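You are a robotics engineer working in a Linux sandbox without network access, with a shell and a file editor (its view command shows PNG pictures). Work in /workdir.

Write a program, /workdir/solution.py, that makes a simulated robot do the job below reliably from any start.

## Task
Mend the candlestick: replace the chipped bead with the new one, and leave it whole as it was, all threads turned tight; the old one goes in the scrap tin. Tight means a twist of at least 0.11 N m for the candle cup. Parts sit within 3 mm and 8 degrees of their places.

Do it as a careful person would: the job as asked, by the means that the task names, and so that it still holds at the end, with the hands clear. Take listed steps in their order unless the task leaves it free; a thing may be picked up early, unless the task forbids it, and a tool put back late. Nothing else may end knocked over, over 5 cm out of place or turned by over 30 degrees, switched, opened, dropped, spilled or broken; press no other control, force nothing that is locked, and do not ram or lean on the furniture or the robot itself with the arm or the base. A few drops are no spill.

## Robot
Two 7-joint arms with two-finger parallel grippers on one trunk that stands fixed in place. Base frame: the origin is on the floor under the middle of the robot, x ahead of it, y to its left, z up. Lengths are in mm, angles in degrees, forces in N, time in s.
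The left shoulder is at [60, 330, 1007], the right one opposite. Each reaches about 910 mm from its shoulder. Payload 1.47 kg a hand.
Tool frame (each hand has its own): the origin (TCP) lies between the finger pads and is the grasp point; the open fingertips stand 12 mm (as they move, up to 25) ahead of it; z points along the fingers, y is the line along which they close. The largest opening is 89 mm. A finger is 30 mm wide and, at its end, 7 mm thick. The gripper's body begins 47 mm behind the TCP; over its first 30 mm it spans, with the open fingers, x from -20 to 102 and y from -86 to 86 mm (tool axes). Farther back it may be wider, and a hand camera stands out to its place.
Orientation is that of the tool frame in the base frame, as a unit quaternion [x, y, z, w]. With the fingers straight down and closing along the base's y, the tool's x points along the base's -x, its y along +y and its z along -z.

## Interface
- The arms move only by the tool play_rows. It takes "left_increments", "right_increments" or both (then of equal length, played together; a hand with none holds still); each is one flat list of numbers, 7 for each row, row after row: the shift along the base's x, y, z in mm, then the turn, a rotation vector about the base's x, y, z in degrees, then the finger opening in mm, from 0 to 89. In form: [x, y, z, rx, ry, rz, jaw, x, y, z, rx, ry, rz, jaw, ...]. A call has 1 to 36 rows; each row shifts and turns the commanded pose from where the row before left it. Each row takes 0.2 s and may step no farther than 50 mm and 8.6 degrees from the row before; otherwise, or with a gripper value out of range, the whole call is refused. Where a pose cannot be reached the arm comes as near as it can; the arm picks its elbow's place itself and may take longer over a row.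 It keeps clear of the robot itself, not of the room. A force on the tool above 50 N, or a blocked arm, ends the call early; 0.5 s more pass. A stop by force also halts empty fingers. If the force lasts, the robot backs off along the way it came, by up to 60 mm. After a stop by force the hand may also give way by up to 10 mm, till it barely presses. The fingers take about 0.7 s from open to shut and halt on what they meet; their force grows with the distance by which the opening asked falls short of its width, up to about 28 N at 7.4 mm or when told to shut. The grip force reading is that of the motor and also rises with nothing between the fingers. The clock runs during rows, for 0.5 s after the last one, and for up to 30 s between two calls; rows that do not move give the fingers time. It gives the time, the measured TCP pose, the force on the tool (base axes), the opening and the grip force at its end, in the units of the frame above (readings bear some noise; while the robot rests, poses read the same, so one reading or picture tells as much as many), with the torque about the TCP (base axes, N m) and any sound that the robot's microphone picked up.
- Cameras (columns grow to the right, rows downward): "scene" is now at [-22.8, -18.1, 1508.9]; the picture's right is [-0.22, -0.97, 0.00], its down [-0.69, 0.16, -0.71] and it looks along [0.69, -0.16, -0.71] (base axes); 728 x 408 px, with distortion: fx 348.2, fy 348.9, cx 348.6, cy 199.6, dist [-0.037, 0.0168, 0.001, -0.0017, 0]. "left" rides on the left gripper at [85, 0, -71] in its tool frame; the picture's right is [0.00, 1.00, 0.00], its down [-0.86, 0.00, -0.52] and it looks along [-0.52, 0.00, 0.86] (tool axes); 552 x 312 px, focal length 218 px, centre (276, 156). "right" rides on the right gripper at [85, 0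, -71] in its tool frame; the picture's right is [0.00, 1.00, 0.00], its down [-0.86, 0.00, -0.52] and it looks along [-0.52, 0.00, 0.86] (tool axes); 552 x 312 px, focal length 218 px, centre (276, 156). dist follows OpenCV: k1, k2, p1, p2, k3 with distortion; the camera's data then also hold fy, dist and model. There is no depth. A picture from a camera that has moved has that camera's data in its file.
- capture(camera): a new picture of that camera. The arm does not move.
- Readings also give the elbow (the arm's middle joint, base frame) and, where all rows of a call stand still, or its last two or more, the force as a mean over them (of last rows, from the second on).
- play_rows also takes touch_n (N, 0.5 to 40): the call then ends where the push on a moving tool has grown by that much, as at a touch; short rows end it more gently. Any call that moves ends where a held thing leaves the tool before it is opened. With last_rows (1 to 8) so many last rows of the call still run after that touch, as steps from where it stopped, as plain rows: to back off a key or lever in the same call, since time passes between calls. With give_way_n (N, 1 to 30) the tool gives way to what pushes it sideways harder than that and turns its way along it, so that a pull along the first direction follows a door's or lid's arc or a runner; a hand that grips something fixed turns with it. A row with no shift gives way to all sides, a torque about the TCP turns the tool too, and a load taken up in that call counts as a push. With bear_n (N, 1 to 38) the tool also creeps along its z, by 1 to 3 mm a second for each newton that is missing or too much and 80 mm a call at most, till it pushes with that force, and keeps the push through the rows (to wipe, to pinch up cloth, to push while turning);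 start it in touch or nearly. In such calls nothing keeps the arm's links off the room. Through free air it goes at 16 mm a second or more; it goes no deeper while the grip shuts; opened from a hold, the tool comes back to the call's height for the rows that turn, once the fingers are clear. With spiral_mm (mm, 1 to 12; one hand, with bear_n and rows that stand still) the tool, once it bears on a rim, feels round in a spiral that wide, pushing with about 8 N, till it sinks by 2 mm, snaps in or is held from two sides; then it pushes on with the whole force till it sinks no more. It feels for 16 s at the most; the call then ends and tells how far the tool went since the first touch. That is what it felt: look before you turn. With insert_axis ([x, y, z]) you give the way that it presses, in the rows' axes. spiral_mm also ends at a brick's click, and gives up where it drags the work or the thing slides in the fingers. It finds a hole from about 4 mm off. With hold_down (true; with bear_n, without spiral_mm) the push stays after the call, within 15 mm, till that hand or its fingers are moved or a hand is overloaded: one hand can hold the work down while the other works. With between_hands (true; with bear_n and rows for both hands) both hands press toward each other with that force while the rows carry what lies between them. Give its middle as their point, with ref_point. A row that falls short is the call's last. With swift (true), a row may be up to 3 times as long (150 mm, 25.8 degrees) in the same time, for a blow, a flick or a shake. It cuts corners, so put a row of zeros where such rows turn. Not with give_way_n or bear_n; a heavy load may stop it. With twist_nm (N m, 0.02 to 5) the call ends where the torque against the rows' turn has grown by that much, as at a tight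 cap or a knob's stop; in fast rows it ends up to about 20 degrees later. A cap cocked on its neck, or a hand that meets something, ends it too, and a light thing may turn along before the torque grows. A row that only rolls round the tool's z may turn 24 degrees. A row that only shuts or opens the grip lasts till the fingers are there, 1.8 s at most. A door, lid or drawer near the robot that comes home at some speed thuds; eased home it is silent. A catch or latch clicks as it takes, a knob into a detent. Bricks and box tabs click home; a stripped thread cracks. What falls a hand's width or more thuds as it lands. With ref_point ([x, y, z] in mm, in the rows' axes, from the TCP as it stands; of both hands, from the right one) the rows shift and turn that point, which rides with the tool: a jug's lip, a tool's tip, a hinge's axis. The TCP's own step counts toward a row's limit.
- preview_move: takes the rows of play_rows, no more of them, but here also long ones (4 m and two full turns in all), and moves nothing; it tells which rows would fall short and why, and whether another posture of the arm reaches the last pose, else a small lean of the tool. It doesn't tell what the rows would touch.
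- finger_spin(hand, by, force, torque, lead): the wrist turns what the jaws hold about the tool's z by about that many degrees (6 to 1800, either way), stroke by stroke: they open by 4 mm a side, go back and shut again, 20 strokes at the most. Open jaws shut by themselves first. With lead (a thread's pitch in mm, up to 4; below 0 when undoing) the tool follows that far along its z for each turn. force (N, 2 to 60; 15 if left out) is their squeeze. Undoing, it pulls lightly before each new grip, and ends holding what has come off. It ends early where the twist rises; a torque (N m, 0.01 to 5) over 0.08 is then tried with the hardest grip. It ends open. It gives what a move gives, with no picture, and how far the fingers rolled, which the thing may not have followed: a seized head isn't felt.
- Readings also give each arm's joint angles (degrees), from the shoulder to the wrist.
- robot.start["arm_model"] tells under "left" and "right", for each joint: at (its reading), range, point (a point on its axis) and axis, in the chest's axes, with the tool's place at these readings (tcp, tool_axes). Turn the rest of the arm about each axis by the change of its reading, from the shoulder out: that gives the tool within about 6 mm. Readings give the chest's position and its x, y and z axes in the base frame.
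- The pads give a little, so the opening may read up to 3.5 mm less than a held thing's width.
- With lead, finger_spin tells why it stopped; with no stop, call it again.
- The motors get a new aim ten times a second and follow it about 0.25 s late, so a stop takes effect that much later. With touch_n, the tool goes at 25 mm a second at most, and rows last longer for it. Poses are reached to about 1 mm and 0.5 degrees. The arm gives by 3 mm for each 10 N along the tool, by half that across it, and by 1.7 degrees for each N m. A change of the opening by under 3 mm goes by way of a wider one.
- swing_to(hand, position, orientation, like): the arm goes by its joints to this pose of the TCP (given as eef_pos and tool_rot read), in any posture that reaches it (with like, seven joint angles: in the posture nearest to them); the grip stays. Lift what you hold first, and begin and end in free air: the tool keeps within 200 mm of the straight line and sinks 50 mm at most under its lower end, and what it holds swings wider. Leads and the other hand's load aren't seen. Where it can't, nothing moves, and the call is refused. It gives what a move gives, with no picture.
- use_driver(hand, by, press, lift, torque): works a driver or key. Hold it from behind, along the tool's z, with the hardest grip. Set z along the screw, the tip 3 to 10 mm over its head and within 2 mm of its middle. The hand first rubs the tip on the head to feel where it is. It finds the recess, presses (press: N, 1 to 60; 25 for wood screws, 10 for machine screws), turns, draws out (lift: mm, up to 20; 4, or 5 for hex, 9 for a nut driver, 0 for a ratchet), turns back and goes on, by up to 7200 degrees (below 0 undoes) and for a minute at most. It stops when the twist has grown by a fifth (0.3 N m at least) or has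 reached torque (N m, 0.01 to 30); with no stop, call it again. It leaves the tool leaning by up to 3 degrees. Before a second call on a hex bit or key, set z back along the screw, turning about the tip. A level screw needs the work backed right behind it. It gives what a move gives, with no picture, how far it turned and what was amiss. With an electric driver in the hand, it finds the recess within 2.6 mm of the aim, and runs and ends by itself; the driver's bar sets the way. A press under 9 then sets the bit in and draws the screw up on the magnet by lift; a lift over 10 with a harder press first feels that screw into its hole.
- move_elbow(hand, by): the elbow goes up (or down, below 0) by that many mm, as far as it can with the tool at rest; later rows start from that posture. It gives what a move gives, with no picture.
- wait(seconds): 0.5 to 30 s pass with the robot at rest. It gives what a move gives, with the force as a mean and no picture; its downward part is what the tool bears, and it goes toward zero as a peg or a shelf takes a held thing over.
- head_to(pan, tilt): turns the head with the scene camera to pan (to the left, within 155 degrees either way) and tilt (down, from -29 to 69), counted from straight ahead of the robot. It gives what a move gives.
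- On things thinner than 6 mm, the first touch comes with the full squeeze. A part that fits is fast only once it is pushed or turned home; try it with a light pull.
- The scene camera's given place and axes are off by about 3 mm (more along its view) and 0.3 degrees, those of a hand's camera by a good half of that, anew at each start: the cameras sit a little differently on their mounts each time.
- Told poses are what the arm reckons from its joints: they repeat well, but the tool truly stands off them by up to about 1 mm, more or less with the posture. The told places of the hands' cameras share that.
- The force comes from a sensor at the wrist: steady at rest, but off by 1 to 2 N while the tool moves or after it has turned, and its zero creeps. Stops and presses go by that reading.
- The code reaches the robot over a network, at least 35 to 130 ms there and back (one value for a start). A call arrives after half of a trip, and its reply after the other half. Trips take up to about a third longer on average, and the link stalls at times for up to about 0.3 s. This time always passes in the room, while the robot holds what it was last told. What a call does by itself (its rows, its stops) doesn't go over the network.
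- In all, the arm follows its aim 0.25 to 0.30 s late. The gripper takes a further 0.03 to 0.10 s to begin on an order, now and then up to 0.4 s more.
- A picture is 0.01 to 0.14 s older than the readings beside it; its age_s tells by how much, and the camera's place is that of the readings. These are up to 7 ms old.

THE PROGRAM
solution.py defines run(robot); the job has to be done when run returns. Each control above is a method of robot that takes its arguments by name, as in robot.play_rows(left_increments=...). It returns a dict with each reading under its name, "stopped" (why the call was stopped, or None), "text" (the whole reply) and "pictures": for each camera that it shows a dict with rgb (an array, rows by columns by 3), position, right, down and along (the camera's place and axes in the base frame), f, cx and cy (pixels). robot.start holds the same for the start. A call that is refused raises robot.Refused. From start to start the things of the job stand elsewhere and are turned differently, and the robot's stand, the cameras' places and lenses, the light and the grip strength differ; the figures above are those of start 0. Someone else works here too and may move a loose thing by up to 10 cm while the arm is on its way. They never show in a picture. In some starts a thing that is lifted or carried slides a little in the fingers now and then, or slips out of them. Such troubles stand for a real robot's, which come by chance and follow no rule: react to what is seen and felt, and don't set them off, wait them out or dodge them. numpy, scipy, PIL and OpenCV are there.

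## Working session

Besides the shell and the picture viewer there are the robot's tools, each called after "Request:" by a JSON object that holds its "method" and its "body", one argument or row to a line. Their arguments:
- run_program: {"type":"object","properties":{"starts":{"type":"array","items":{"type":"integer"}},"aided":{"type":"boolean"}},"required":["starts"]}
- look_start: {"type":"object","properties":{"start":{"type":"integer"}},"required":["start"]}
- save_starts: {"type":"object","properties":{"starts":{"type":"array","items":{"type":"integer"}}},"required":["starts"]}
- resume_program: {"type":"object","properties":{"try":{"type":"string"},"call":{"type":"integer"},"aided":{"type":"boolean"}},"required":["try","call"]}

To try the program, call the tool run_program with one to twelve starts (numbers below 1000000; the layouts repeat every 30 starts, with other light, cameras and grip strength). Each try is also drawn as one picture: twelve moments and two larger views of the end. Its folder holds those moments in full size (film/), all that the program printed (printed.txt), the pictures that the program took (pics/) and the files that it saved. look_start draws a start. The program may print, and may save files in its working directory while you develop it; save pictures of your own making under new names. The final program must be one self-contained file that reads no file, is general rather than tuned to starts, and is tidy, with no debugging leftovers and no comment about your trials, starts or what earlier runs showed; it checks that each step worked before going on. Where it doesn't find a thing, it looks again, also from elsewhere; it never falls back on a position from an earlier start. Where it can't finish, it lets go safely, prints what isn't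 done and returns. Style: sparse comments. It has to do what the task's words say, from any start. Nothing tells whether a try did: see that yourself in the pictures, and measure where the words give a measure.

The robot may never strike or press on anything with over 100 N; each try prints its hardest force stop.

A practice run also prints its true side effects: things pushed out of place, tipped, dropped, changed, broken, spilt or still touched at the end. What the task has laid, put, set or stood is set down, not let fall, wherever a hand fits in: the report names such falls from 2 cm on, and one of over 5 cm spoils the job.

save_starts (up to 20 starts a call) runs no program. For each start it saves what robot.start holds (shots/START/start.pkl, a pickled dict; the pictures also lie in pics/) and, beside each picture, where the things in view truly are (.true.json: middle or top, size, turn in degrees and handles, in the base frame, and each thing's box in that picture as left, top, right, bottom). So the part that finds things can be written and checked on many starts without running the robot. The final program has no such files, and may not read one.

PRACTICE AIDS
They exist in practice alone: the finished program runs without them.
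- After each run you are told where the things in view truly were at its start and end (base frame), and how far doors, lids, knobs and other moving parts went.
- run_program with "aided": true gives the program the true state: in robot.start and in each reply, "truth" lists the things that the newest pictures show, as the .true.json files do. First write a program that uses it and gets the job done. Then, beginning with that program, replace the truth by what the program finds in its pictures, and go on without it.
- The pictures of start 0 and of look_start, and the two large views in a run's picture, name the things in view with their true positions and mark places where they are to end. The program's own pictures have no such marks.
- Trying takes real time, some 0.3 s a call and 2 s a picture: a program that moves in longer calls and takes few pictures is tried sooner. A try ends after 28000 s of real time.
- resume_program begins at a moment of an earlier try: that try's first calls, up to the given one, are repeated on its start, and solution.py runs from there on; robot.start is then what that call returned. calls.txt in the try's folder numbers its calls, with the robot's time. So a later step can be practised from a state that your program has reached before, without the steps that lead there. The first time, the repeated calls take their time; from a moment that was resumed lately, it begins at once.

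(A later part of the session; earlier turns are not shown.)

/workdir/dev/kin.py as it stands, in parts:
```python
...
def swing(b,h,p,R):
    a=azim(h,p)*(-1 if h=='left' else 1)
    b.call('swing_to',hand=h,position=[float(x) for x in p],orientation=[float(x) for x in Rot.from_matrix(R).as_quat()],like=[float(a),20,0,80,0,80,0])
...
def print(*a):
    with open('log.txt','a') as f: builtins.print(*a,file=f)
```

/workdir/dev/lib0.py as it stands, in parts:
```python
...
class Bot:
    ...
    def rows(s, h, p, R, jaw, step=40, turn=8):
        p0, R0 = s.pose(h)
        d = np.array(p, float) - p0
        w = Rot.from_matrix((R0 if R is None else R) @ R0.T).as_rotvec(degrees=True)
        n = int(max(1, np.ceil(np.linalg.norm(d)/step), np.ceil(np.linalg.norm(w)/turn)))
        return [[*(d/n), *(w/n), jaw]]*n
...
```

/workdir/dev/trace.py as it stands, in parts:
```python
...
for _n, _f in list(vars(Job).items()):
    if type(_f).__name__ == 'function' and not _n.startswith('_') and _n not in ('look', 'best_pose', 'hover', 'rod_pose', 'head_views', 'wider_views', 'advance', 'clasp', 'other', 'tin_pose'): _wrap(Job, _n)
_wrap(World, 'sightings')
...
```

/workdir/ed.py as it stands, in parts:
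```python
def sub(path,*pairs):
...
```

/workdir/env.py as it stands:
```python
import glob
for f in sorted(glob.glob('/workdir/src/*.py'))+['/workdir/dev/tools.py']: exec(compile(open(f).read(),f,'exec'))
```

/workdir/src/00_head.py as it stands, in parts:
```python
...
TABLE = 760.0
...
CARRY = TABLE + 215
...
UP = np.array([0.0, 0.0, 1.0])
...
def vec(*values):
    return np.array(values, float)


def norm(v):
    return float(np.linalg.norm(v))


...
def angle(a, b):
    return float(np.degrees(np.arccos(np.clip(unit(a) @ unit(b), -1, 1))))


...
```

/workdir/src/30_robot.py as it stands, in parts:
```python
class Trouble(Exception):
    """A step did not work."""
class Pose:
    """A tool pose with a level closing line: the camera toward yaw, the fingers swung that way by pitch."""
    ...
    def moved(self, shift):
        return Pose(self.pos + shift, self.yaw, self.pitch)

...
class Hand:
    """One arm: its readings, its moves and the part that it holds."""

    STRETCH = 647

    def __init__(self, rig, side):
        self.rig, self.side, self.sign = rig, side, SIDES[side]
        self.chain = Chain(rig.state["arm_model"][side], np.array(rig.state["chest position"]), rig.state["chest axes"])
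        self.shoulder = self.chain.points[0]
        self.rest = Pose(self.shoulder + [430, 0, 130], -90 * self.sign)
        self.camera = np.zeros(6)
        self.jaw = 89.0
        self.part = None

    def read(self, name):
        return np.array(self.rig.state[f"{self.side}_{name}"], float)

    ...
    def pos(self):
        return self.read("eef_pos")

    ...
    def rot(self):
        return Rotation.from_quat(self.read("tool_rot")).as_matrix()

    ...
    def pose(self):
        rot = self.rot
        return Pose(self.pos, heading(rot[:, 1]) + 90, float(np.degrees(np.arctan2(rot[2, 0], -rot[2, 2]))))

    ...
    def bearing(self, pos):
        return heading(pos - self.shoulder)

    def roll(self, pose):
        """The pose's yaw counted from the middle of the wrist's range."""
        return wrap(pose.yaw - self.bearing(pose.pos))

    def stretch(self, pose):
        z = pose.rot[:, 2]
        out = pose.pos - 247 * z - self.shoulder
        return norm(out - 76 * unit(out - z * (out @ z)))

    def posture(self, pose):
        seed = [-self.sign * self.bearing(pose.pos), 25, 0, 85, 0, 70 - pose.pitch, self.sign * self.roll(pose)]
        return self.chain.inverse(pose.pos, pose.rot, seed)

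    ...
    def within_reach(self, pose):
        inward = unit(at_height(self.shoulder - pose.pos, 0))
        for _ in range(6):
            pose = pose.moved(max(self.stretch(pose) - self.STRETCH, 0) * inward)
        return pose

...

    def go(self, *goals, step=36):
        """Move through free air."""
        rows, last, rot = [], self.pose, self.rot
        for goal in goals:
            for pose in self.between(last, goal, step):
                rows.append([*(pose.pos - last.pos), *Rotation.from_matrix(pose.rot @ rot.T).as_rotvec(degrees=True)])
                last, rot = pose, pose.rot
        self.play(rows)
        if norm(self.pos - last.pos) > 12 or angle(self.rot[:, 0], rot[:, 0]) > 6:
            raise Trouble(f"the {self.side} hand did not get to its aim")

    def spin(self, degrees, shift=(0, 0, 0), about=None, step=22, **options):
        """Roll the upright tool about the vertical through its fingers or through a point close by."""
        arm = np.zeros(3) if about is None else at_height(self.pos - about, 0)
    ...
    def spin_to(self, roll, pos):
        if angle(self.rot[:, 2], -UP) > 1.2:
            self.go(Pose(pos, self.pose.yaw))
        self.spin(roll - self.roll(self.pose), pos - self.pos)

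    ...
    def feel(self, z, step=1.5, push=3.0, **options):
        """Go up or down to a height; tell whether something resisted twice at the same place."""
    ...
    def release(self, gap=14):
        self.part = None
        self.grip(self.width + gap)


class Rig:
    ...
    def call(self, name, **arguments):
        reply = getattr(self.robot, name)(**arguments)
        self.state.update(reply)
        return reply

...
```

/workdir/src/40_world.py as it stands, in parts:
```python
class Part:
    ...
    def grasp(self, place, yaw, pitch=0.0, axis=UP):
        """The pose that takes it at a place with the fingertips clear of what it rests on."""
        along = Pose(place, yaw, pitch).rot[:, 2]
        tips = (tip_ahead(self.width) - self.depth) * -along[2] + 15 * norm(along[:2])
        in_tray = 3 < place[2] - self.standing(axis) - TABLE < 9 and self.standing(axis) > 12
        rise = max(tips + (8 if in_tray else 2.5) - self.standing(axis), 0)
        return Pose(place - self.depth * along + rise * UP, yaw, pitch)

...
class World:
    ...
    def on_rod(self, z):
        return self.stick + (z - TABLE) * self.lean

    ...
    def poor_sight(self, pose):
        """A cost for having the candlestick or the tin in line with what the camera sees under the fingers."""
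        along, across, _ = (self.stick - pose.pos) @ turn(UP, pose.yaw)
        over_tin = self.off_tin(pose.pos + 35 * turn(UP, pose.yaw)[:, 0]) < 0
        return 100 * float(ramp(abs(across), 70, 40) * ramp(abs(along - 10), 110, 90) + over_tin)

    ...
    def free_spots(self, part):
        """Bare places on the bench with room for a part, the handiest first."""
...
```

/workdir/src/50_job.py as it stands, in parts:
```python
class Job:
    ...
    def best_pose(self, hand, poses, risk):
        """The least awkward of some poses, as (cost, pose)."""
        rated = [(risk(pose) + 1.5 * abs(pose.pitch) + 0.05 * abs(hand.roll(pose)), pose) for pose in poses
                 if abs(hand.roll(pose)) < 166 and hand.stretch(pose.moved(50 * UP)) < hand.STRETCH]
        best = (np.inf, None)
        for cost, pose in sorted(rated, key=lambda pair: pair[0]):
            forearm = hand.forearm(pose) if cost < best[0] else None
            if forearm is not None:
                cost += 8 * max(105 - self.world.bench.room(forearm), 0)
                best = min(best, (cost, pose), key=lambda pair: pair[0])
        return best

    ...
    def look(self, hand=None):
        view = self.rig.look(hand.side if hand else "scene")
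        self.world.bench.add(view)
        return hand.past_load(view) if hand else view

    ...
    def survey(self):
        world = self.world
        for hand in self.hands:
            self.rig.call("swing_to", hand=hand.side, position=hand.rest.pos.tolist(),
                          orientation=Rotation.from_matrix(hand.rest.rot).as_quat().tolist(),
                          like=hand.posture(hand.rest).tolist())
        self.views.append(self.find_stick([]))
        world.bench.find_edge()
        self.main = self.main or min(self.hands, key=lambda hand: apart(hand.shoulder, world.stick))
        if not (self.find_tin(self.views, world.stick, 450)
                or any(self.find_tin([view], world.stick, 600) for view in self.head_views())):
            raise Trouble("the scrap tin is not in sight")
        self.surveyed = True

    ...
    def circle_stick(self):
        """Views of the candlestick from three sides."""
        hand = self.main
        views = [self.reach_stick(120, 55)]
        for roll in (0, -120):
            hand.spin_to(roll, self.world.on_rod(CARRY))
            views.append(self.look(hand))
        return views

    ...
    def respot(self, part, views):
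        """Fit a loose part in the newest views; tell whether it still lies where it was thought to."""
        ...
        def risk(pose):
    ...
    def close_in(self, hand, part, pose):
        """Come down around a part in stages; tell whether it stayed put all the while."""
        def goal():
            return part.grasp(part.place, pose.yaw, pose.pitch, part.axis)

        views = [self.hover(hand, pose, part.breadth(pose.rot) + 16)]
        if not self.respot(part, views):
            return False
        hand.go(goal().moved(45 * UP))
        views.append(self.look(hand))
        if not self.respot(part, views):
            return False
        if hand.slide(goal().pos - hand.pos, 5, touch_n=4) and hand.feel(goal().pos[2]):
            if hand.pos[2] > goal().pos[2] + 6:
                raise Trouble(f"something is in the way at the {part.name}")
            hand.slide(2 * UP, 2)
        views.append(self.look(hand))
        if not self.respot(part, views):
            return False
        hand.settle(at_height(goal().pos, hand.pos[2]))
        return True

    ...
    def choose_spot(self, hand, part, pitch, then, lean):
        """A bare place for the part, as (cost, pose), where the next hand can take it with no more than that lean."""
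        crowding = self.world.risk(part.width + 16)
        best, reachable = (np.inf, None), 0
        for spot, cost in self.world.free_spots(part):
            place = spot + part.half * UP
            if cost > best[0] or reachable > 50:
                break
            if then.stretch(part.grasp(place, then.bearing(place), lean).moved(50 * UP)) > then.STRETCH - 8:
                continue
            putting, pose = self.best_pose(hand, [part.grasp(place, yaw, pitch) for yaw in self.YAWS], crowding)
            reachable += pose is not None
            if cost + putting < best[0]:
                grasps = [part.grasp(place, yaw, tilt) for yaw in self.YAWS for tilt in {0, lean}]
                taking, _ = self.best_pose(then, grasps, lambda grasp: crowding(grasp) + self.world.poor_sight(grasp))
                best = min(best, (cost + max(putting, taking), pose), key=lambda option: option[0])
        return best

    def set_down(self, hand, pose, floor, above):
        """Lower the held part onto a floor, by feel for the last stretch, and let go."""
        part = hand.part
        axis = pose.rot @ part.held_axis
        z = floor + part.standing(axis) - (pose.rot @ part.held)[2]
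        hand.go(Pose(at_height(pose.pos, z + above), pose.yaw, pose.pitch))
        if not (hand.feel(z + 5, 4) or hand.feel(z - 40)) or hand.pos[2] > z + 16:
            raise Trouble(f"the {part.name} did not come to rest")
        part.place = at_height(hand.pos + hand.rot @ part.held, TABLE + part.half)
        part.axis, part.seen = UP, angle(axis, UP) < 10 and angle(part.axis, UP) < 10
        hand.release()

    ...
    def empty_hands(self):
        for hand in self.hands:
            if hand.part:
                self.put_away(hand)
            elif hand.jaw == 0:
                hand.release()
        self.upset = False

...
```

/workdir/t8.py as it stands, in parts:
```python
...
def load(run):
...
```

```bash
cd /workdir && cat > _e.py <<'E'
from ed import sub
sub('30_robot.py',
"    STRETCH = 647", "    STRETCH = 644\n    STRAIGHT_ELBOW = 24",
"""        self.part = None

    def read(""", """        self.part = None
        self.misses = 0

    def read(""",
"""    def posture(self, pose):
""", """    def reaches(self, pose, margin):
        return max(self.stretch(pose), self.stretch(pose.moved(45 * UP))) < self.STRETCH - margin

    def posture(self, pose):
""",
'''    def go(self, *goals, step=36):
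        """Move through free air."""
''',
'''    def swing(self, pose):
        """Go to a pose by the joints, ending with the elbow up."""
        joints = self.posture(pose)
        if joints is None:
            raise Trouble(f"the {self.side} arm finds no good posture")
        self.rig.call("swing_to", hand=self.side, position=pose.pos.tolist(),
                      orientation=Rotation.from_matrix(pose.rot).as_quat().tolist(), like=joints.tolist())

    def go(self, *goals, step=36):
        """Move through free air, first leaving a posture in which the arm cannot go on."""
        if self.pos[2] > CARRY - 10 and (self.misses > 1 or self.read("joint angles")[3] < self.STRAIGHT_ELBOW):
            self.swing(self.within_reach(self.pose.moved(40 * UP)))
''',
"""        if norm(self.pos - last.pos) > 12 or angle(self.rot[:, 0], rot[:, 0]) > 6:
            raise Trouble(f"the {self.side} hand did not get to its aim")
""",
"""        if norm(self.pos - last.pos) > 12 or angle(self.rot[:, 0], rot[:, 0]) > 6:
            self.misses += 1
            raise Trouble(f"the {self.side} hand did not get to its aim")
        self.misses = 0
""")
sub('50_job.py',
"abs(hand.roll(pose)) < 166 and hand.stretch(pose.moved(50 * UP)) < hand.STRETCH]", "abs(hand.roll(pose)) < 166 and hand.reaches(pose, 3)]",
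("            self.rig.call(\"swing_to\"", "        self.views.append(self.find_stick"), "            hand.swing(hand.rest)\n",
"            hand.spin_to(roll, self.world.on_rod(CARRY))\n", "            hand.spin_to(roll, hand.within_reach(Pose(self.world.on_rod(CARRY), 0)).pos)\n",
'''"""Come down around a part in stages; tell whether it stayed put all the while."""''',
'''"""Come down around a part in stages; tell whether it stayed put and within reach all the while."""''',
"""        if not self.respot(part, views):
            return False
        hand.go(goal().moved(45 * UP))
        views.append(self.look(hand))
        if not self.respot(part, views):
""",
"""        if not (self.respot(part, views) and hand.reaches(goal(), 0)):
            return False
        hand.go(goal().moved(45 * UP))
        views.append(self.look(hand))
        if not (self.respot(part, views) and hand.reaches(goal(), -2)):
""",
"if then.stretch(part.grasp(place, then.bearing(place), lean).moved(50 * UP)) > then.STRETCH - 8:",
"if not then.reaches(part.grasp(place, then.bearing(place), lean), 9):",
("""        if hand.part:
            hand.feel(TABLE + 15, 4)
""", "            hand.release()"),
"""        if hand.part and hand.feel(TABLE + 15, 4):
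""")
E
python3 _e.py; sed -n '/def pick/,/def choose_spot/p' src/50_job.py; sed -i "s/'rod_pose', /'rod_pose', 'suits_rod', /" dev/trace.py; OMP_NUM_THREADS=1 OPENBLAS_NUM_THREADS=1 timeout 575 python3 t8.py 2>&1 | cut -c1-220 | awk '/^    /{print;next}{sub(/cpu.*/,"cpu",$0); print}' | cut -c10-
```

```text
    def pick(self, part, favoured):
        for _ in range(4):
            hand, pose = self.choose_grasp(part, favoured)
            if pose is None:
                part.seen = False
                raise Trouble(f"the {part.name} is out of reach")
            self.failed_grasps.append(pose)
            if self.close_in(hand, part, pose):
                self.clasp(hand, part, part.place)
                self.failed_grasps.clear()
                hand.part, part.place = part, None
                return hand
        raise Trouble(f"the {part.name} could not be picked up")

    def choose_spot(self, hand, part, pitch, then, lean):
150 [692. -60.] 65 ->[ 750. -188.] 112 ->[625.  38.] cpu
61 [532. 175.] 4 ->[638. 262.] 62 ->[712. 238.] cpu
62 [662. 150.] 0 ->[588.  38.] 4 ->[662.  12.] cpu
63 [635.  78.] 3 ->[738. 162.] 60 ->[662. -50.] cpu
124 [622. -48.] 0 ->[625.  88.] 1 ->[ 725. -138.] cpu
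125 [625.  48.] 32 ->[700. 162.] 88 ->[762. 212.] cpu
126 [685. 150.] 153 ->[700.  50.] 349 ->[812. 225.] cpu
ead [924.  34.] reach
ead [899.  52.] reach
ead [925.  25.] reach
ead [895.  28.] reach
dish [905. 253.] reach
127 [542.  28.] 0 ->[675.   0.] 1 ->[638. 125.] cpu
128 [598.  65.] 1 ->[712. 138.] 24 ->[675. -25.] cpu
129 [595. 182.] 1 ->[712. 250.] 9 ->[688.  75.] cpu
70 [645.  98.] 80 ->[750. 188.] 234 ->[688.  12.] cpu
101 [505.  98.] 1 ->[638. 125.] 1 ->[600.   0.] cpu
102 [568. 110.] 1 ->[662.  12.] 3 ->[675. 188.] cpu
103 [540.  20.] 0 ->[675.  25.] 45 ->[675. 138.] cpu
104 [525.  88.] 0 ->[638. 162.] 27 ->[650.   0.] cpu
105 [598.  90.] 1 ->[638. -38.] 6 ->[700. 175.] cpu
106 [670. 202.] 43 ->[725. 100.] 65 ->[762. 262.] cpu
107 [538. 102.] 1 ->[662.  50.] 1 ->[650. 175.] cpu
108 [685. -58.] 1 ->[625.  62.] 23 ->[562.   0.] cpu
79 [632.  40.] 1 ->[725. 138.] 84 ->[675. 188.] cpu
110 [592. -32.] 1 ->[ 700. -112.] 70 ->[ 712. -188.] cpu
81 [608. 235.] 0 ->[712. 150.] 0 ->[612. 100.] cpu
82 [540. -48.] 0 ->[675. -50.] 4 ->[ 650. -125.] cpu
143 [662.  -8.] 15 ->[ 738. -138.] 109 ->[ 738. -238.] cpu
ead [793. 136.] l12c0 ->[725. 112.] l0c11 ->[600.  88.] r0c17
ead [754.  78.] l12c20 ->[725. 112.] l0c11 ->[600.  88.] r0c17
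ead [807.  76.] l24c5 ->[725. 112.] l0c11 ->[600.  88.] r0c17
ead [792.  77.] l24c13 ->[725. 112.] l0c11 ->[600.  88.] r0c17
ead [770.  83.] l24c20 ->[725. 112.] l0c11 ->[600.  88.] r0c17
ead [784. 225.] l-24c44 ->[725. 112.] l0c11 ->[600.  88.] r0c17
ead [791.  46.] l24c0 ->[725. 112.] l0c11 ->[600.  88.] r0c17
ead [836. 137.] l-24c9 ->[725. 112.] l0c11 ->[600.  88.] r0c17
24 [580.  12.] 3 ->[700.  75.] 105 ->[662. 125.] cpu
25 [645.  52.] 23 ->[688. 175.] 118 ->[750. 238.] cpu
26 [612.  40.] 27 ->[675. 150.] 78 ->[638. -88.] cpu
147 [608. -28.] 0 ->[ 712. -112.] 69 ->[ 725. -188.] cpu
28 [610. 198.] 1 ->[688.  88.] 2 ->[712. 288.] cpu
29 [675. -80.] 2 ->[638.  50.] 5 ->[ 662. -212.] cpu
```

```bash
cd /workdir && cat > _t2.py <<'E'
src=open('t8.py').read().split("if __name__")[0]; exec(src)
job=load('runs/029_start143'); w=job.world; w.fitted=[]; w.cup.place=vec(738,-138,779); w.dish.place=vec(738,-238,767); w.new.place=None
L,R=job.hands; part=w.new; cr=w.risk(55); rows=[]
for i,(spot,cost) in enumerate(w.free_spots(part)[:400]):
    place=spot+15*UP
    if not R.reaches(part.grasp(place,R.bearing(place),24),9): continue
    a,p=job.best_pose(L,[part.grasp(place,y,12) for y in job.YAWS],cr)
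    if p is None: continue
    b,q=job.best_pose(R,[part.grasp(place,y,t) for y in job.YAWS for t in (0,24)],lambda g:cr(g)+w.poor_sight(g))
    if q: rows.append((round(cost+max(a,b)),len(rows),spot[:2].tolist(),round(cost),round(a),round(b),q.yaw,q.pitch,round(cr(q))))
for r in sorted(rows)[:12]: print(r)
E
python3 _t2.py
```

```text
(224, 16, [725.0, 112.5], 90, 34, 134, 15, 24, 97)
(236, 15, [712.5, 112.5], 89, 34, 147, 0, 24, 109)
(238, 50, [600.0, 100.0], 203, 35, 29, 105, 0, 26)
(242, 43, [612.5, 87.5], 168, 75, 38, 120, 0, 33)
(252, 37, [737.5, 112.5], 147, 34, 106, 15, 24, 69)
(255, 28, [725.0, 125.0], 126, 34, 129, 15, 24, 92)
(257, 44, [600.0, 87.5], 184, 73, 21, 120, 0, 17)
(267, 20, [700.0, 112.5], 105, 23, 161, 0, 24, 123)
(281, 23, [675.0, 100.0], 115, 114, 166, 330, 24, 126)
(285, 52, [612.5, 100.0], 206, 78, 46, 105, 0, 43)
(292, 32, [712.5, 125.0], 137, 31, 155, 0, 24, 117)
(301, 29, [687.5, 112.5], 131, 45, 170, 345, 24, 132)
```

```bash
cd /workdir; ls; ls src; wc -l src/*; cat src/50_job.py
```

```text
__pycache__
_e.py
_t.py
_t2.py
build.sh
dab.py
dev
ed.py
env.py
lg.sh
mo.py
mont.py
pics
pp.py
runs
shots
sm.py
solution.py
src
start0
survey.py
t.py
t1.py
t2.py
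t3.py
t4.py
t5.py
t6.py
t7.py
t8.py
t9.py
tl.sh
v
00_head.py
10_view.py
20_find.py
25_bench.py
30_robot.py
40_world.py
50_job.py
   65 src/00_head.py
  205 src/10_view.py
  100 src/20_find.py
   54 src/25_bench.py
  289 src/30_robot.py
  199 src/40_world.py
  590 src/50_job.py
 1502 total
class Job:
    """The steps of the repair."""

    SWING = 150
    TWIST = 0.21
    PATIENCE = 15
    YAWS = range(0, 360, 15)

    def __init__(self, robot):
        self.rig, self.world = Rig(robot), World()
        self.hands = list(self.rig.hands.values())
        self.main, self.free_strokes, self.failed_grasps = None, 0, []
        self.views = [self.rig.view(camera, picture) for camera, picture in robot.start["pictures"].items()]
        for view in self.views:
            self.world.bench.add(view)
        self.surveyed = self.measured = self.scrapped = self.tight = self.crooked = self.upset = self.done = False

    # Moving about

    def other(self, hand):
        return next(other for other in self.hands if other is not hand)

    def travel(self, hand, goal, jaw=None):
        """Go up, then across over whatever is in the way while the fingers take their opening, and down."""
        other = self.other(hand)
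        aside = other.rest.moved([0, other.sign * max(other.sign * (goal.pos - other.rest.pos)[1] + 280, 0), 0])
        if goal.pos[2] < hand.rest.pos[2] and (other.sign * (aside.pos - other.pos)[1] > 30
                                               or other.pos[2] < aside.pos[2] - 30):
            self.travel(other, aside)
        start, level = hand.pose, hand.level
        if apart(start.pos, goal.pos) > 30:
            level = self.world.clear_level(hand.between(start, goal, 20), max(hand.width, jaw or 0), level)
        if start.pos[2] < level - 5:
            hand.go(*(hand.within_reach(start.raised_to(z)) for z in (min(start.pos[2] + 50, level), level)))
        hand.jaw = jaw or hand.jaw
        hand.go(*[hand.within_reach(goal.raised_to(level))] * int(goal.pos[2] < level - 5), goal)

    def hover(self, hand, pose, jaw=None):
        self.travel(hand, hand.within_reach(pose.raised_to(hand.level)), jaw)
        hand.raise_elbow()
        return self.look(hand)

    def best_pose(self, hand, poses, risk):
        """The least awkward of some poses, as (cost, pose)."""
        rated = [(risk(pose) + 1.5 * abs(pose.pitch) + 0.05 * abs(hand.roll(pose)), pose) for pose in poses
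                 if abs(hand.roll(pose)) < 166 and hand.reaches(pose, 3)]
        best = (np.inf, None)
        for cost, pose in sorted(rated, key=lambda pair: pair[0]):
            forearm = hand.forearm(pose) if cost < best[0] else None
            if forearm is not None:
                cost += 8 * max(105 - self.world.bench.room(forearm), 0)
                best = min(best, (cost, pose), key=lambda pair: pair[0])
        return best

    def rod_pose(self, pitch):
        """The main hand's pose for work at the rod with that pitch, or None."""
        place, bearing = self.world.on_rod(ROD_TOP), self.main.bearing(self.world.stick)
        poses = [Pose(place, bearing + yaw, pitch) for yaw in self.YAWS]
        return self.best_pose(self.main, poses, lambda pose: 0)[1]

    def suits_rod(self, part, pitch):
        return abs(pitch) < 2 if part is self.world.cup else self.rod_pose(pitch) is not None

    # Finding things

    def look(self, hand=None):
        view = self.rig.look(hand.side if hand else "scene")
        self.world.bench.add(view)
        return hand.past_load(view) if hand else view

    def head_views(self):
        """Scene views, first as the head stands and then with it turned this way and that."""
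        yield self.look()
        pan, tilt = self.rig.robot.start["head pan, tilt"]
        for aim in ((0, 40), (25, 45), (-25, 45), (pan, tilt)):
            self.rig.call("head_to", pan=aim[0], tilt=aim[1])
            yield self.look()

    def find_stick(self, views):
        for view in self.head_views():
            place = find_candlestick(views + [view])
            if place is not None:
                self.world.stick = place
                return view
        raise Trouble("the candlestick is not in sight")

    def find_tin(self, views, near, radius):
        place, yaw, score = find_tin(views, grid_around(near, radius))
        if score > 0.4:
            self.world.tin, self.world.tin_yaw = place, yaw
        return score > 0.4

    def survey(self):
        world = self.world
        for hand in self.hands:
            hand.swing(hand.rest)
        self.views.append(self.find_stick([]))
        world.bench.find_edge()
        self.main = self.main or min(self.hands, key=lambda hand: apart(hand.shoulder, world.stick))
        if not (self.find_tin(self.views, world.stick, 450)
                or any(self.find_tin([view], world.stick, 600) for view in self.head_views())):
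            raise Trouble("the scrap tin is not in sight")
        self.surveyed = True

    def reach_stick(self, roll, jaw=None):
        """Bring the main hand over the candlestick, following it if it has been moved."""
        hand, world = self.main, self.world
        for _ in range(4):
            view = self.hover(hand, Pose(world.stick, hand.bearing(world.stick) + roll), jaw)
            fit = Fit([view], world.stack(), world.stick, world.lean)
            if fit.score < 0.45:
                self.find_stick([view])
                continue
            moved, world.stick = apart(world.stick, fit.pos), fit.pos
            if moved < 10:
                return view
        raise Trouble("the candlestick could not be made out")

    def circle_stick(self):
        """Views of the candlestick from three sides."""
        hand = self.main
        views = [self.reach_stick(120, 55)]
        for roll in (0, -120):
            hand.spin_to(roll, hand.within_reach(Pose(self.world.on_rod(CARRY), 0)).pos)
            views.append(self.look(hand))
        return views

    def measure(self):
        """Find the rod's axis and the seat of the main hand's camera."""
        hand, world = self.main, self.world
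        views = self.circle_stick()
        fit = Fit(views, world.stack(world.dish, world.cup), world.stick, tilt=(0.4, 0.4), calibrate=True)
        if fit.score < 0.45:
            raise Trouble("the candlestick could not be measured")
        world.stick, world.lean, hand.camera = fit.pos, fit.axis, views[0].mount
        world.new.place = next(iter(world.sightings(world.new, self.views + views)), None)
        world.new.seen = world.new.place is not None
        self.views, self.measured = [], True

    def seek(self, part):
        """Look for a part that is not where it was left: on the rod first, then ever farther around."""
        world = self.world
        views = self.circle_stick()
        if part.seat > max([other.seat for other in world.fitted], default=0) and self.spot_on_rod(part, views):
            return
        tried, close = [], world.on_foot(part, views) if part is world.dish else []
        for views in self.wider_views(views):
            for place in close + world.sightings(part, views):
                if all(apart(place, old) > 25 for old in tried):
                    tried.append(place)
                    if self.examine(part, place):
                        return
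                    break
        raise Trouble(f"the {part.name} is not in sight")

    def spot_on_rod(self, part, views):
        """Tell whether a part has slid down to its seat or hangs on the rod's tip, and note which."""
        world = self.world
        fit = max((Fit(views, part.shape, world.on_rod(z), shift=(loose, loose, 4), tilt=(loose ** 2, loose ** 2))
                   for z, loose in ((TABLE + part.seat, 1.2), (ROD_TOP + part.half - 7, 4))), key=lambda fit: fit.score)
        part.seen = fit.score > 0.4 and apart(fit.pos, world.stick) < 9
        if part.seen and fit.pos[2] < TABLE + part.seat + 9 and (part.shape is BEAD or angle(fit.axis, UP) < 10):
            world.fitted.append(part)
            part.place, part.axis = None, UP
        elif part.seen:
            part.place, part.axis = fit.pos, fit.axis
        return part.seen

    def wider_views(self, views):
        yield views + [self.look()]
        for hand in self.hands:
            self.travel(hand, hand.rest)
        views = views + [self.look(hand) for hand in self.hands]
        for view in self.head_views():
            yield views + [view]

    def examine(self, part, place):
        """Look at a place from two sides; tell whether the part lies there, and note how."""
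        views, yaws, last = [], self.YAWS, part.place
        part.place, part.axis = place, UP
        for _ in range(2):
            hand, pose = self.choose_grasp(part, self.main, yaws, 60)
            if pose is None:
                break
            self.travel(hand, hand.within_reach(pose.raised_to(self.world.clear_level([pose], 70, 0))), 70)
            views.append(self.world.unblocked(self.look(hand), part))
            yaws = [yaw for yaw in yaws if abs(wrap(yaw - pose.yaw)) > 50]
        score, fit = part.lying(views, place) if views else (0, None)
        part.seen = score > 0.4
        part.place, part.axis = (fit.pos, fit.axis) if part.seen else (last, UP)
        if angle(part.axis, UP) < 8:
            part.axis = UP
        return part.seen

    def respot(self, part, views):
        """Fit a loose part in the newest views; tell whether it still lies where it was thought to."""
        views = [self.world.unblocked(view, part) for view in views]
        resting = TABLE + part.standing(part.axis)
        fit = Fit(views[-1:], part.shape, part.place, part.axis, (20, 20, 3))
        if fit.score > 0.35 and apart(fit.pos, part.place) < 12:
            fit = Fit(views, part.shape, part.place, part.axis, (20, 20, 4 if len(views) > 1 else 0))
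            if fit.pos[2] < resting + 2.5:
                fit = Fit(views, part.shape, at_height(fit.pos, resting), part.axis, reach=5)
            part.place = fit.pos
            return True
        for place in self.world.sightings(part, views[-1:]):
            fit = Fit(views[-1:], part.shape, place)
            if fit.score > 0.7 and apart(fit.pos, part.place) < 130:
                part.place = fit.pos
                return False
        part.seen = False
        raise Trouble(f"the {part.name} is not where it was")

    # Handling loose parts

    def choose_grasp(self, part, favoured, yaws=YAWS, above=0):
        """The hand and pose that take a loose part best; one that lies is taken so that it can be stood up."""
        pitches = (-24, -12, 0, 12, 24) + (() if part is self.world.dish else (36, 45, 58))
        tilt = angle(part.axis, UP)
        if 35 < tilt < 145:
            yaws = [heading(part.axis) + end + off for end in (0, 180) for off in (0, -15, 15, 75, 90, 105)]
        crowding, detour = self.world.risk(part.width + 16, part), 80 + 40 * part.shifts
        direct = [pitch for pitch in pitches if above or self.suits_rod(part, pitch)]

        def risk(pose):
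            failures = sum(apart(pose.pos, failed.pos) < 20 and abs(pose.rot[:, 1] @ failed.rot[:, 1]) > 0.8
                           for failed in self.failed_grasps)
            cost = crowding(pose) + self.world.poor_sight(pose) + 200 * failures
            if tilt < 35:
                return cost + detour * (pose.pitch not in direct)
            if part.endwise(pose.rot):
                return cost + 200
            off = abs(wrap(pose.yaw - heading(part.axis))) * (tilt < 145)
            return cost + 8 * pose.pitch + 2 * (min(off, 180 - off) if part.shape is BEAD else off)

        poses = [part.grasp(part.place, yaw, pitch, part.axis).moved(above * UP)
                 for yaw in yaws for pitch in pitches + (-32,) * (tilt > 35)]
        options = [(*self.best_pose(hand, poses, risk), hand) for hand in self.hands]
        _, pose, hand = min(options, key=lambda option: option[0] + detour * (option[2] is not favoured))
        return hand, pose

    def close_in(self, hand, part, pose):
        """Come down around a part in stages; tell whether it stayed put and within reach all the while."""
        def goal():
            return part.grasp(part.place, pose.yaw, pose.pitch, part.axis)

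        views = [self.hover(hand, pose, part.breadth(pose.rot) + 16)]
        if not (self.respot(part, views) and hand.reaches(goal(), 0)):
            return False
        hand.go(goal().moved(45 * UP))
        views.append(self.look(hand))
        if not (self.respot(part, views) and hand.reaches(goal(), -2)):
            return False
        if hand.slide(goal().pos - hand.pos, 5, touch_n=4) and hand.feel(goal().pos[2]):
            if hand.pos[2] > goal().pos[2] + 6:
                raise Trouble(f"something is in the way at the {part.name}")
            hand.slide(2 * UP, 2)
        views.append(self.look(hand))
        if not self.respot(part, views):
            return False
        hand.settle(at_height(goal().pos, hand.pos[2]))
        return True

    def clasp(self, hand, part, place):
        hand.grip(0)
        if abs(hand.width - part.breadth(hand.rot)) > 4:
            hand.grip(max(hand.width, part.width) + 14)
            part.seen = part in self.world.fitted
            raise Trouble(f"the fingers did not close on the {part.name}")
        part.held = (place - hand.pos) @ hand.rot * (1, 0, 1)
        part.held_axis = unit(part.axis @ hand.rot * ((0, 1, 0) if part.endwise(hand.rot) else (1, 0, 1)))
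        if part.shape is BEAD and not -70 < part.pitch < 110:
            part.held_axis = -part.held_axis

    def pick(self, part, favoured):
        for _ in range(4):
            hand, pose = self.choose_grasp(part, favoured)
            if pose is None:
                part.seen = False
                raise Trouble(f"the {part.name} is out of reach")
            self.failed_grasps.append(pose)
            if self.close_in(hand, part, pose):
                self.clasp(hand, part, part.place)
                self.failed_grasps.clear()
                hand.part, part.place = part, None
                return hand
        raise Trouble(f"the {part.name} could not be picked up")

    def choose_spot(self, hand, part, pitch, then, lean):
        """A bare place for the part, as (cost, pose), where the next hand can take it with no more than that lean."""
        crowding = self.world.risk(part.width + 16)
        best, reachable = (np.inf, None), 0
        for spot, cost in self.world.free_spots(part):
            place = spot + part.half * UP
            if cost > best[0] or reachable > 50:
                break
            if not then.reaches(part.grasp(place, then.bearing(place), lean), 9):
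                continue
            putting, pose = self.best_pose(hand, [part.grasp(place, yaw, pitch) for yaw in self.YAWS], crowding)
            reachable += pose is not None
            if cost + putting < best[0]:
                grasps = [part.grasp(place, yaw, tilt) for yaw in self.YAWS for tilt in {0, lean}]
                taking, _ = self.best_pose(then, grasps, lambda grasp: crowding(grasp) + self.world.poor_sight(grasp))
                best = min(best, (cost + max(putting, taking), pose), key=lambda option: option[0])
        return best

    def set_down(self, hand, pose, floor, above):
        """Lower the held part onto a floor, by feel for the last stretch, and let go."""
        part = hand.part
        axis = pose.rot @ part.held_axis
        z = floor + part.standing(axis) - (pose.rot @ part.held)[2]
        hand.go(Pose(at_height(pose.pos, z + above), pose.yaw, pose.pitch))
        if not (hand.feel(z + 5, 4) or hand.feel(z - 40)) or hand.pos[2] > z + 16:
            raise Trouble(f"the {part.name} did not come to rest")
        part.place = at_height(hand.pos + hand.rot @ part.held, TABLE + part.half)
        part.axis, part.seen = UP, angle(axis, UP) < 10 and angle(part.axis, UP) < 10
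        hand.release()

    def park(self, hand, then=None):
        part, then = hand.part, then or self.main
        pitch = float(np.clip(part.pitch, -24, 60))
        wanted = -24 if part.pitch > 70 else 0 if part is self.world.cup else 24
        for tilt, lean in ((0, wanted), (8, 12), (-10, 24)):
            pose = self.choose_spot(hand, part, pitch + tilt, then, lean)[1]
            if pose is not None:
                part.shifts += 1
                self.hover(hand, pose)
                return self.set_down(hand, pose, TABLE, 22)
        raise Trouble(f"there is no room to put down the {part.name}")

    def take(self, part):
        """Pick up a part; tell whether the main hand now holds it fit for the rod, or has only shifted it."""
        hand = self.pick(part, self.main)
        if hand is self.main and angle(part.axis, UP) < 1 and self.suits_rod(part, part.pitch):
            return True
        self.park(hand)
        return False

    def tin_pose(self, hand):
        world, part = self.world, self.world.old
        poses = [part.holding(world.tin + (4 + part.half) * UP, world.tin_yaw + yaw, pitch)
                 for yaw in self.YAWS for pitch in (0, 12, 24, 36)]
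        return self.best_pose(hand, poses, world.risk(part.width + 14))[1]

    def check_tin(self, views):
        world, part = self.world, self.world.old
        self.find_tin(views, world.tin, 130)
        inside = [place for place in world.sightings(part, views) if world.in_tin(place)]
        self.scrapped = part.seen = bool(inside)
        if not inside:
            raise Trouble("the chipped bead is not in the scrap tin")
        part.place = inside[0]

    def scrap(self):
        world, part = self.world, self.world.old
        if not self.main.part and world.in_tin(part.place):
            self.scrapped = True
            return
        able = [hand for hand in self.hands if self.tin_pose(hand)]
        hand = self.main if self.main.part else self.pick(part, (able + [self.main])[0])
        for _ in range(4):
            tin, pose = world.tin, self.tin_pose(hand)
            if pose is None:
                return self.park(hand, self.other(hand))
            view = self.hover(hand, pose)
            if not (self.find_tin([view], tin, 130) or self.find_tin([view, self.look()], tin, 260)):
                self.surveyed = False
                raise Trouble("the scrap tin is not in sight")
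            if apart(tin, world.tin) < 15:
                self.set_down(hand, pose.moved(world.tin - tin), TABLE + 4, 38)
                return self.check_tin([self.hover(hand, pose)])
        raise Trouble("the scrap tin could not be made out")

    # Work at the rod

    def threaded(self):
        """Tell by a light pull whether the held cup is on the thread."""
        return self.main.feel(self.main.pos[2] + 7, 1)

    def surround(self, part, roll, pitch=0.0):
        """Lower the open fingers around a part on the rod."""
        hand = self.main
        self.reach_stick(roll, part.width + 24)
        goal = part.grasp(self.world.on_rod(TABLE + part.seat), hand.pose.yaw, pitch)
        if pitch:
            hand.go(goal.raised_to(CARRY))
        if hand.slide(goal.pos - hand.pos, 5, touch_n=5) and hand.feel(goal.pos[2]):
            raise Trouble(f"something is in the way at the {part.name}")
        hand.settle(goal.pos)

    def grip_cup(self, roll):
        hand, cup = self.main, self.world.cup
        place = self.world.on_rod(TABLE + cup.seat + 3)
        hand.spin_to(roll, place + cup.depth * UP)
        self.clasp(hand, cup, place)

    def unscrew(self):
        hand = self.main
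        self.surround(self.world.cup, -self.SWING)
        self.tight = self.crooked = False
        may_be_loose = self.free_strokes > 0
        for stroke in [0] * may_be_loose + [2 * self.SWING] * 12:
            self.grip_cup(-self.SWING)
            hand.spin(stroke, PITCH * stroke / 360 * UP)
            if not self.threaded():
                return
            self.free_strokes += stroke > 0
            hand.release(10)
        raise Trouble("the candle cup does not come off")

    def lift_off(self, hand):
        """Draw the held part up off the rod, or leave it there if it sticks."""
        if hand.feel(ROD_TOP + hand.part.half + 28, 4, 7, give_way_n=1):
            part = hand.lose()
            hand.release()
            raise Trouble(f"the {part.name} sticks on the rod")

    def take_off(self):
        hand, world = self.main, self.world
        part, pitch = world.fitted[-1], 0
        if part is world.cup:
            self.unscrew()
        else:
            if part is world.dish and self.choose_spot(hand, part, 0, hand, 0)[0] > 250:
                pitch = 20
            self.surround(part, 0, pitch)
            self.clasp(hand, part, world.on_rod(TABLE + part.seat))
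        hand.part = world.fitted.pop()
        self.lift_off(hand)
        if part is not world.old:
            self.park(hand)

    def find_rod(self, part, roll):
        """Dab the held part on the rod's tip, here and there, until the tip sinks into its hole."""
        hand = self.main
        self.reach_stick(roll)
        pose = part.holding(self.world.on_rod(ROD_TOP + part.half), hand.pose.yaw, part.pitch)
        across = 1.5 * Pose(pose.pos, pose.yaw).rot[:, :2]
        offsets = sorted(((x + y / 2, 0.87 * y) for x in range(-4, 5) for y in range(-2, 3)),
                         key=lambda offset: np.hypot(offset[0], 1.2 * offset[1]))
        places = [pose.pos + across @ offset for offset in offsets[:25]]
        rim, touches = pose.pos[2], []
        while places and len(touches) < 30:
            place, above = places.pop(0), 2.5 if touches else 12
            hand.go(hand.pose.raised_to(rim + above), Pose(at_height(place, rim + above), pose.yaw, pose.pitch), step=8)
            hand.slide(-(above + 7.5) * UP, 1.2, touch_n=4)
            touches.append((hand.pos[2], place))
            rim = max(rim, hand.pos[2])
            if hand.pos[2] < rim - 2:
                return
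            deepest = min(range(len(touches)), key=lambda index: touches[index][0])
            if touches[deepest][0] < rim - 2:
                places.insert(0, touches[deepest][1])
                touches[deepest] = (rim, places[0])
        raise Trouble(f"the {part.name} does not go onto the rod")

    def slip_on(self, part):
        hand = self.main
        self.find_rod(part, hand.roll(self.rod_pose(part.pitch)))
        seat = TABLE + part.seat - (hand.rot @ part.held)[2]
        entry = hand.pos
        rests = hand.feel(seat + 3, 4, 8, give_way_n=1) or hand.feel(seat - 14, 1.5, 5)
        if not rests or hand.pos[2] > seat + 12 or apart(hand.pos, entry) > 6:
            raise Trouble(f"the {part.name} does not slide down the rod")
        hand.release()
        self.world.fitted.append(part)

    def start_cup(self):
        hand, world = self.main, self.world
        self.find_rod(world.cup, self.SWING)
        hand.spin(-2 * self.SWING, about=world.on_rod(ROD_TOP), step=15, bear_n=5, twist_nm=0.15)
        if not self.threaded():
            raise Trouble("the candle cup did not catch the thread")
        self.free_strokes -= 1
        hand.release(10)
        world.fitted.append(world.cup)

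    def tighten(self):
        """Run the cup down, then twist it slowly, pressing so that the foot stays put, until it turns no farther."""
        hand, world, stopped = self.main, self.world, False
        if norm(hand.pos - world.on_rod(TABLE + world.cup.seat + 19)) > 6:
            self.surround(world.cup, self.SWING)
        while self.free_strokes > 0:
            self.grip_cup(self.SWING)
            binds = hand.spin(-2 * self.SWING, -PITCH * self.SWING / 180 * UP, step=18, twist_nm=self.TWIST)
            self.free_strokes = 0 if binds else self.free_strokes - 1
            hand.release(10)
        for _ in range(16):
            self.grip_cup(40)
            again, stopped = stopped, hand.spin(-80, step=3, bear_n=8, give_way_n=1, twist_nm=self.TWIST)
            self.tight = again and stopped and hand.roll(hand.pose) > 22
            if not (stopped or self.threaded()):
                hand.part = world.fitted.pop()
                raise Trouble("the candle cup is not on the thread")
            hand.release(10)
            if self.tight:
                return
        raise Trouble("the candle cup does not come tight")

    def inspect(self):
        """Feel whether the cup's rim is down at its height, and see that the chipped bead is still in the tin."""
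        hand, world = self.main, self.world
        rim = TABLE + world.cup.seat + world.cup.half + tip_ahead(20)
        self.travel(hand, Pose(world.on_rod(rim + 14), hand.pose.yaw))
        hand.grip(20)
        touched = hand.feel(rim - 5)
        self.crooked = not touched or hand.pos[2] > rim + 2.8
        hand.slide(15 * UP, 8)
        if self.crooked:
            raise Trouble("the candle cup does not sit right")
        self.travel(hand, hand.rest)
        self.check_tin([self.look()])
        self.done = True

    def advance(self):
        """Do the next step that is still to do."""
        world = self.world
        missing = [part for part in world.parts if not part.seen]
        hanging = [part for part in world.loose() if part.place[2] > ROD_TOP - 40]
        if self.upset:
            self.empty_hands()
        elif not self.surveyed:
            self.survey()
        elif not self.measured:
            self.measure()
        elif missing:
            self.seek(missing[0])
        elif hanging:
            self.put_away(self.pick(hanging[0], self.main))
        elif world.old in world.fitted or self.crooked:
            self.take_off()
        elif not self.scrapped:
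            self.scrap()
        elif len(world.fitted) < 3:
            part = (world.new, world.dish, world.cup)[len(world.fitted)]
            if self.take(part):
                self.start_cup() if part is world.cup else self.slip_on(part)
        elif not self.tight:
            self.tighten()
        else:
            self.inspect()

    def put_away(self, hand):
        """Put the held part on the bench, to be looked at afresh."""
        part = hand.part
        if apart(hand.pos, self.world.stick) < 25 and hand.pos[2] < ROD_TOP + part.half + 25:
            self.lift_off(hand)
        self.park(hand)
        part.seen = False

    def empty_hands(self):
        for hand in self.hands:
            if hand.part:
                self.put_away(hand)
            elif hand.jaw == 0:
                hand.release()
        self.upset = False

    def withdraw(self, hand):
        """Lower what is still held until it rests, let go, and get clear."""
        if hand.part and hand.feel(TABLE + 15, 4):
            hand.release()
        self.travel(hand, hand.rest)

    def left_undone(self):
        world = self.world
        steps = {"the chipped bead is not in the scrap tin": self.scrapped,
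                 **{f"the {part.name} is not on the rod": part in world.fitted for part in world.parts[1:]},
                 "the candle cup is not screwed tight": self.tight and not self.crooked}
        return [text for text, done in steps.items() if not done] or ["the last check is missing"]


def run(robot):
    job, setbacks = Job(robot), 0
    for _ in range(90):
        try:
            job.advance()
        except (Trouble, robot.Refused) as trouble:
            print(f"Setback: {trouble}.")
            job.upset, setbacks = True, setbacks + 1
        if job.done:
            return
        if setbacks >= Job.PATIENCE + 2 or (setbacks >= Job.PATIENCE and not job.upset):
            break
    print(f"Not done: {'; '.join(job.left_undone())}.")
    for hand in job.hands:
        try:
            job.withdraw(hand)
        except (Trouble, robot.Refused) as trouble:
            print(f"The {hand.side} hand could not withdraw: {trouble}.")
```

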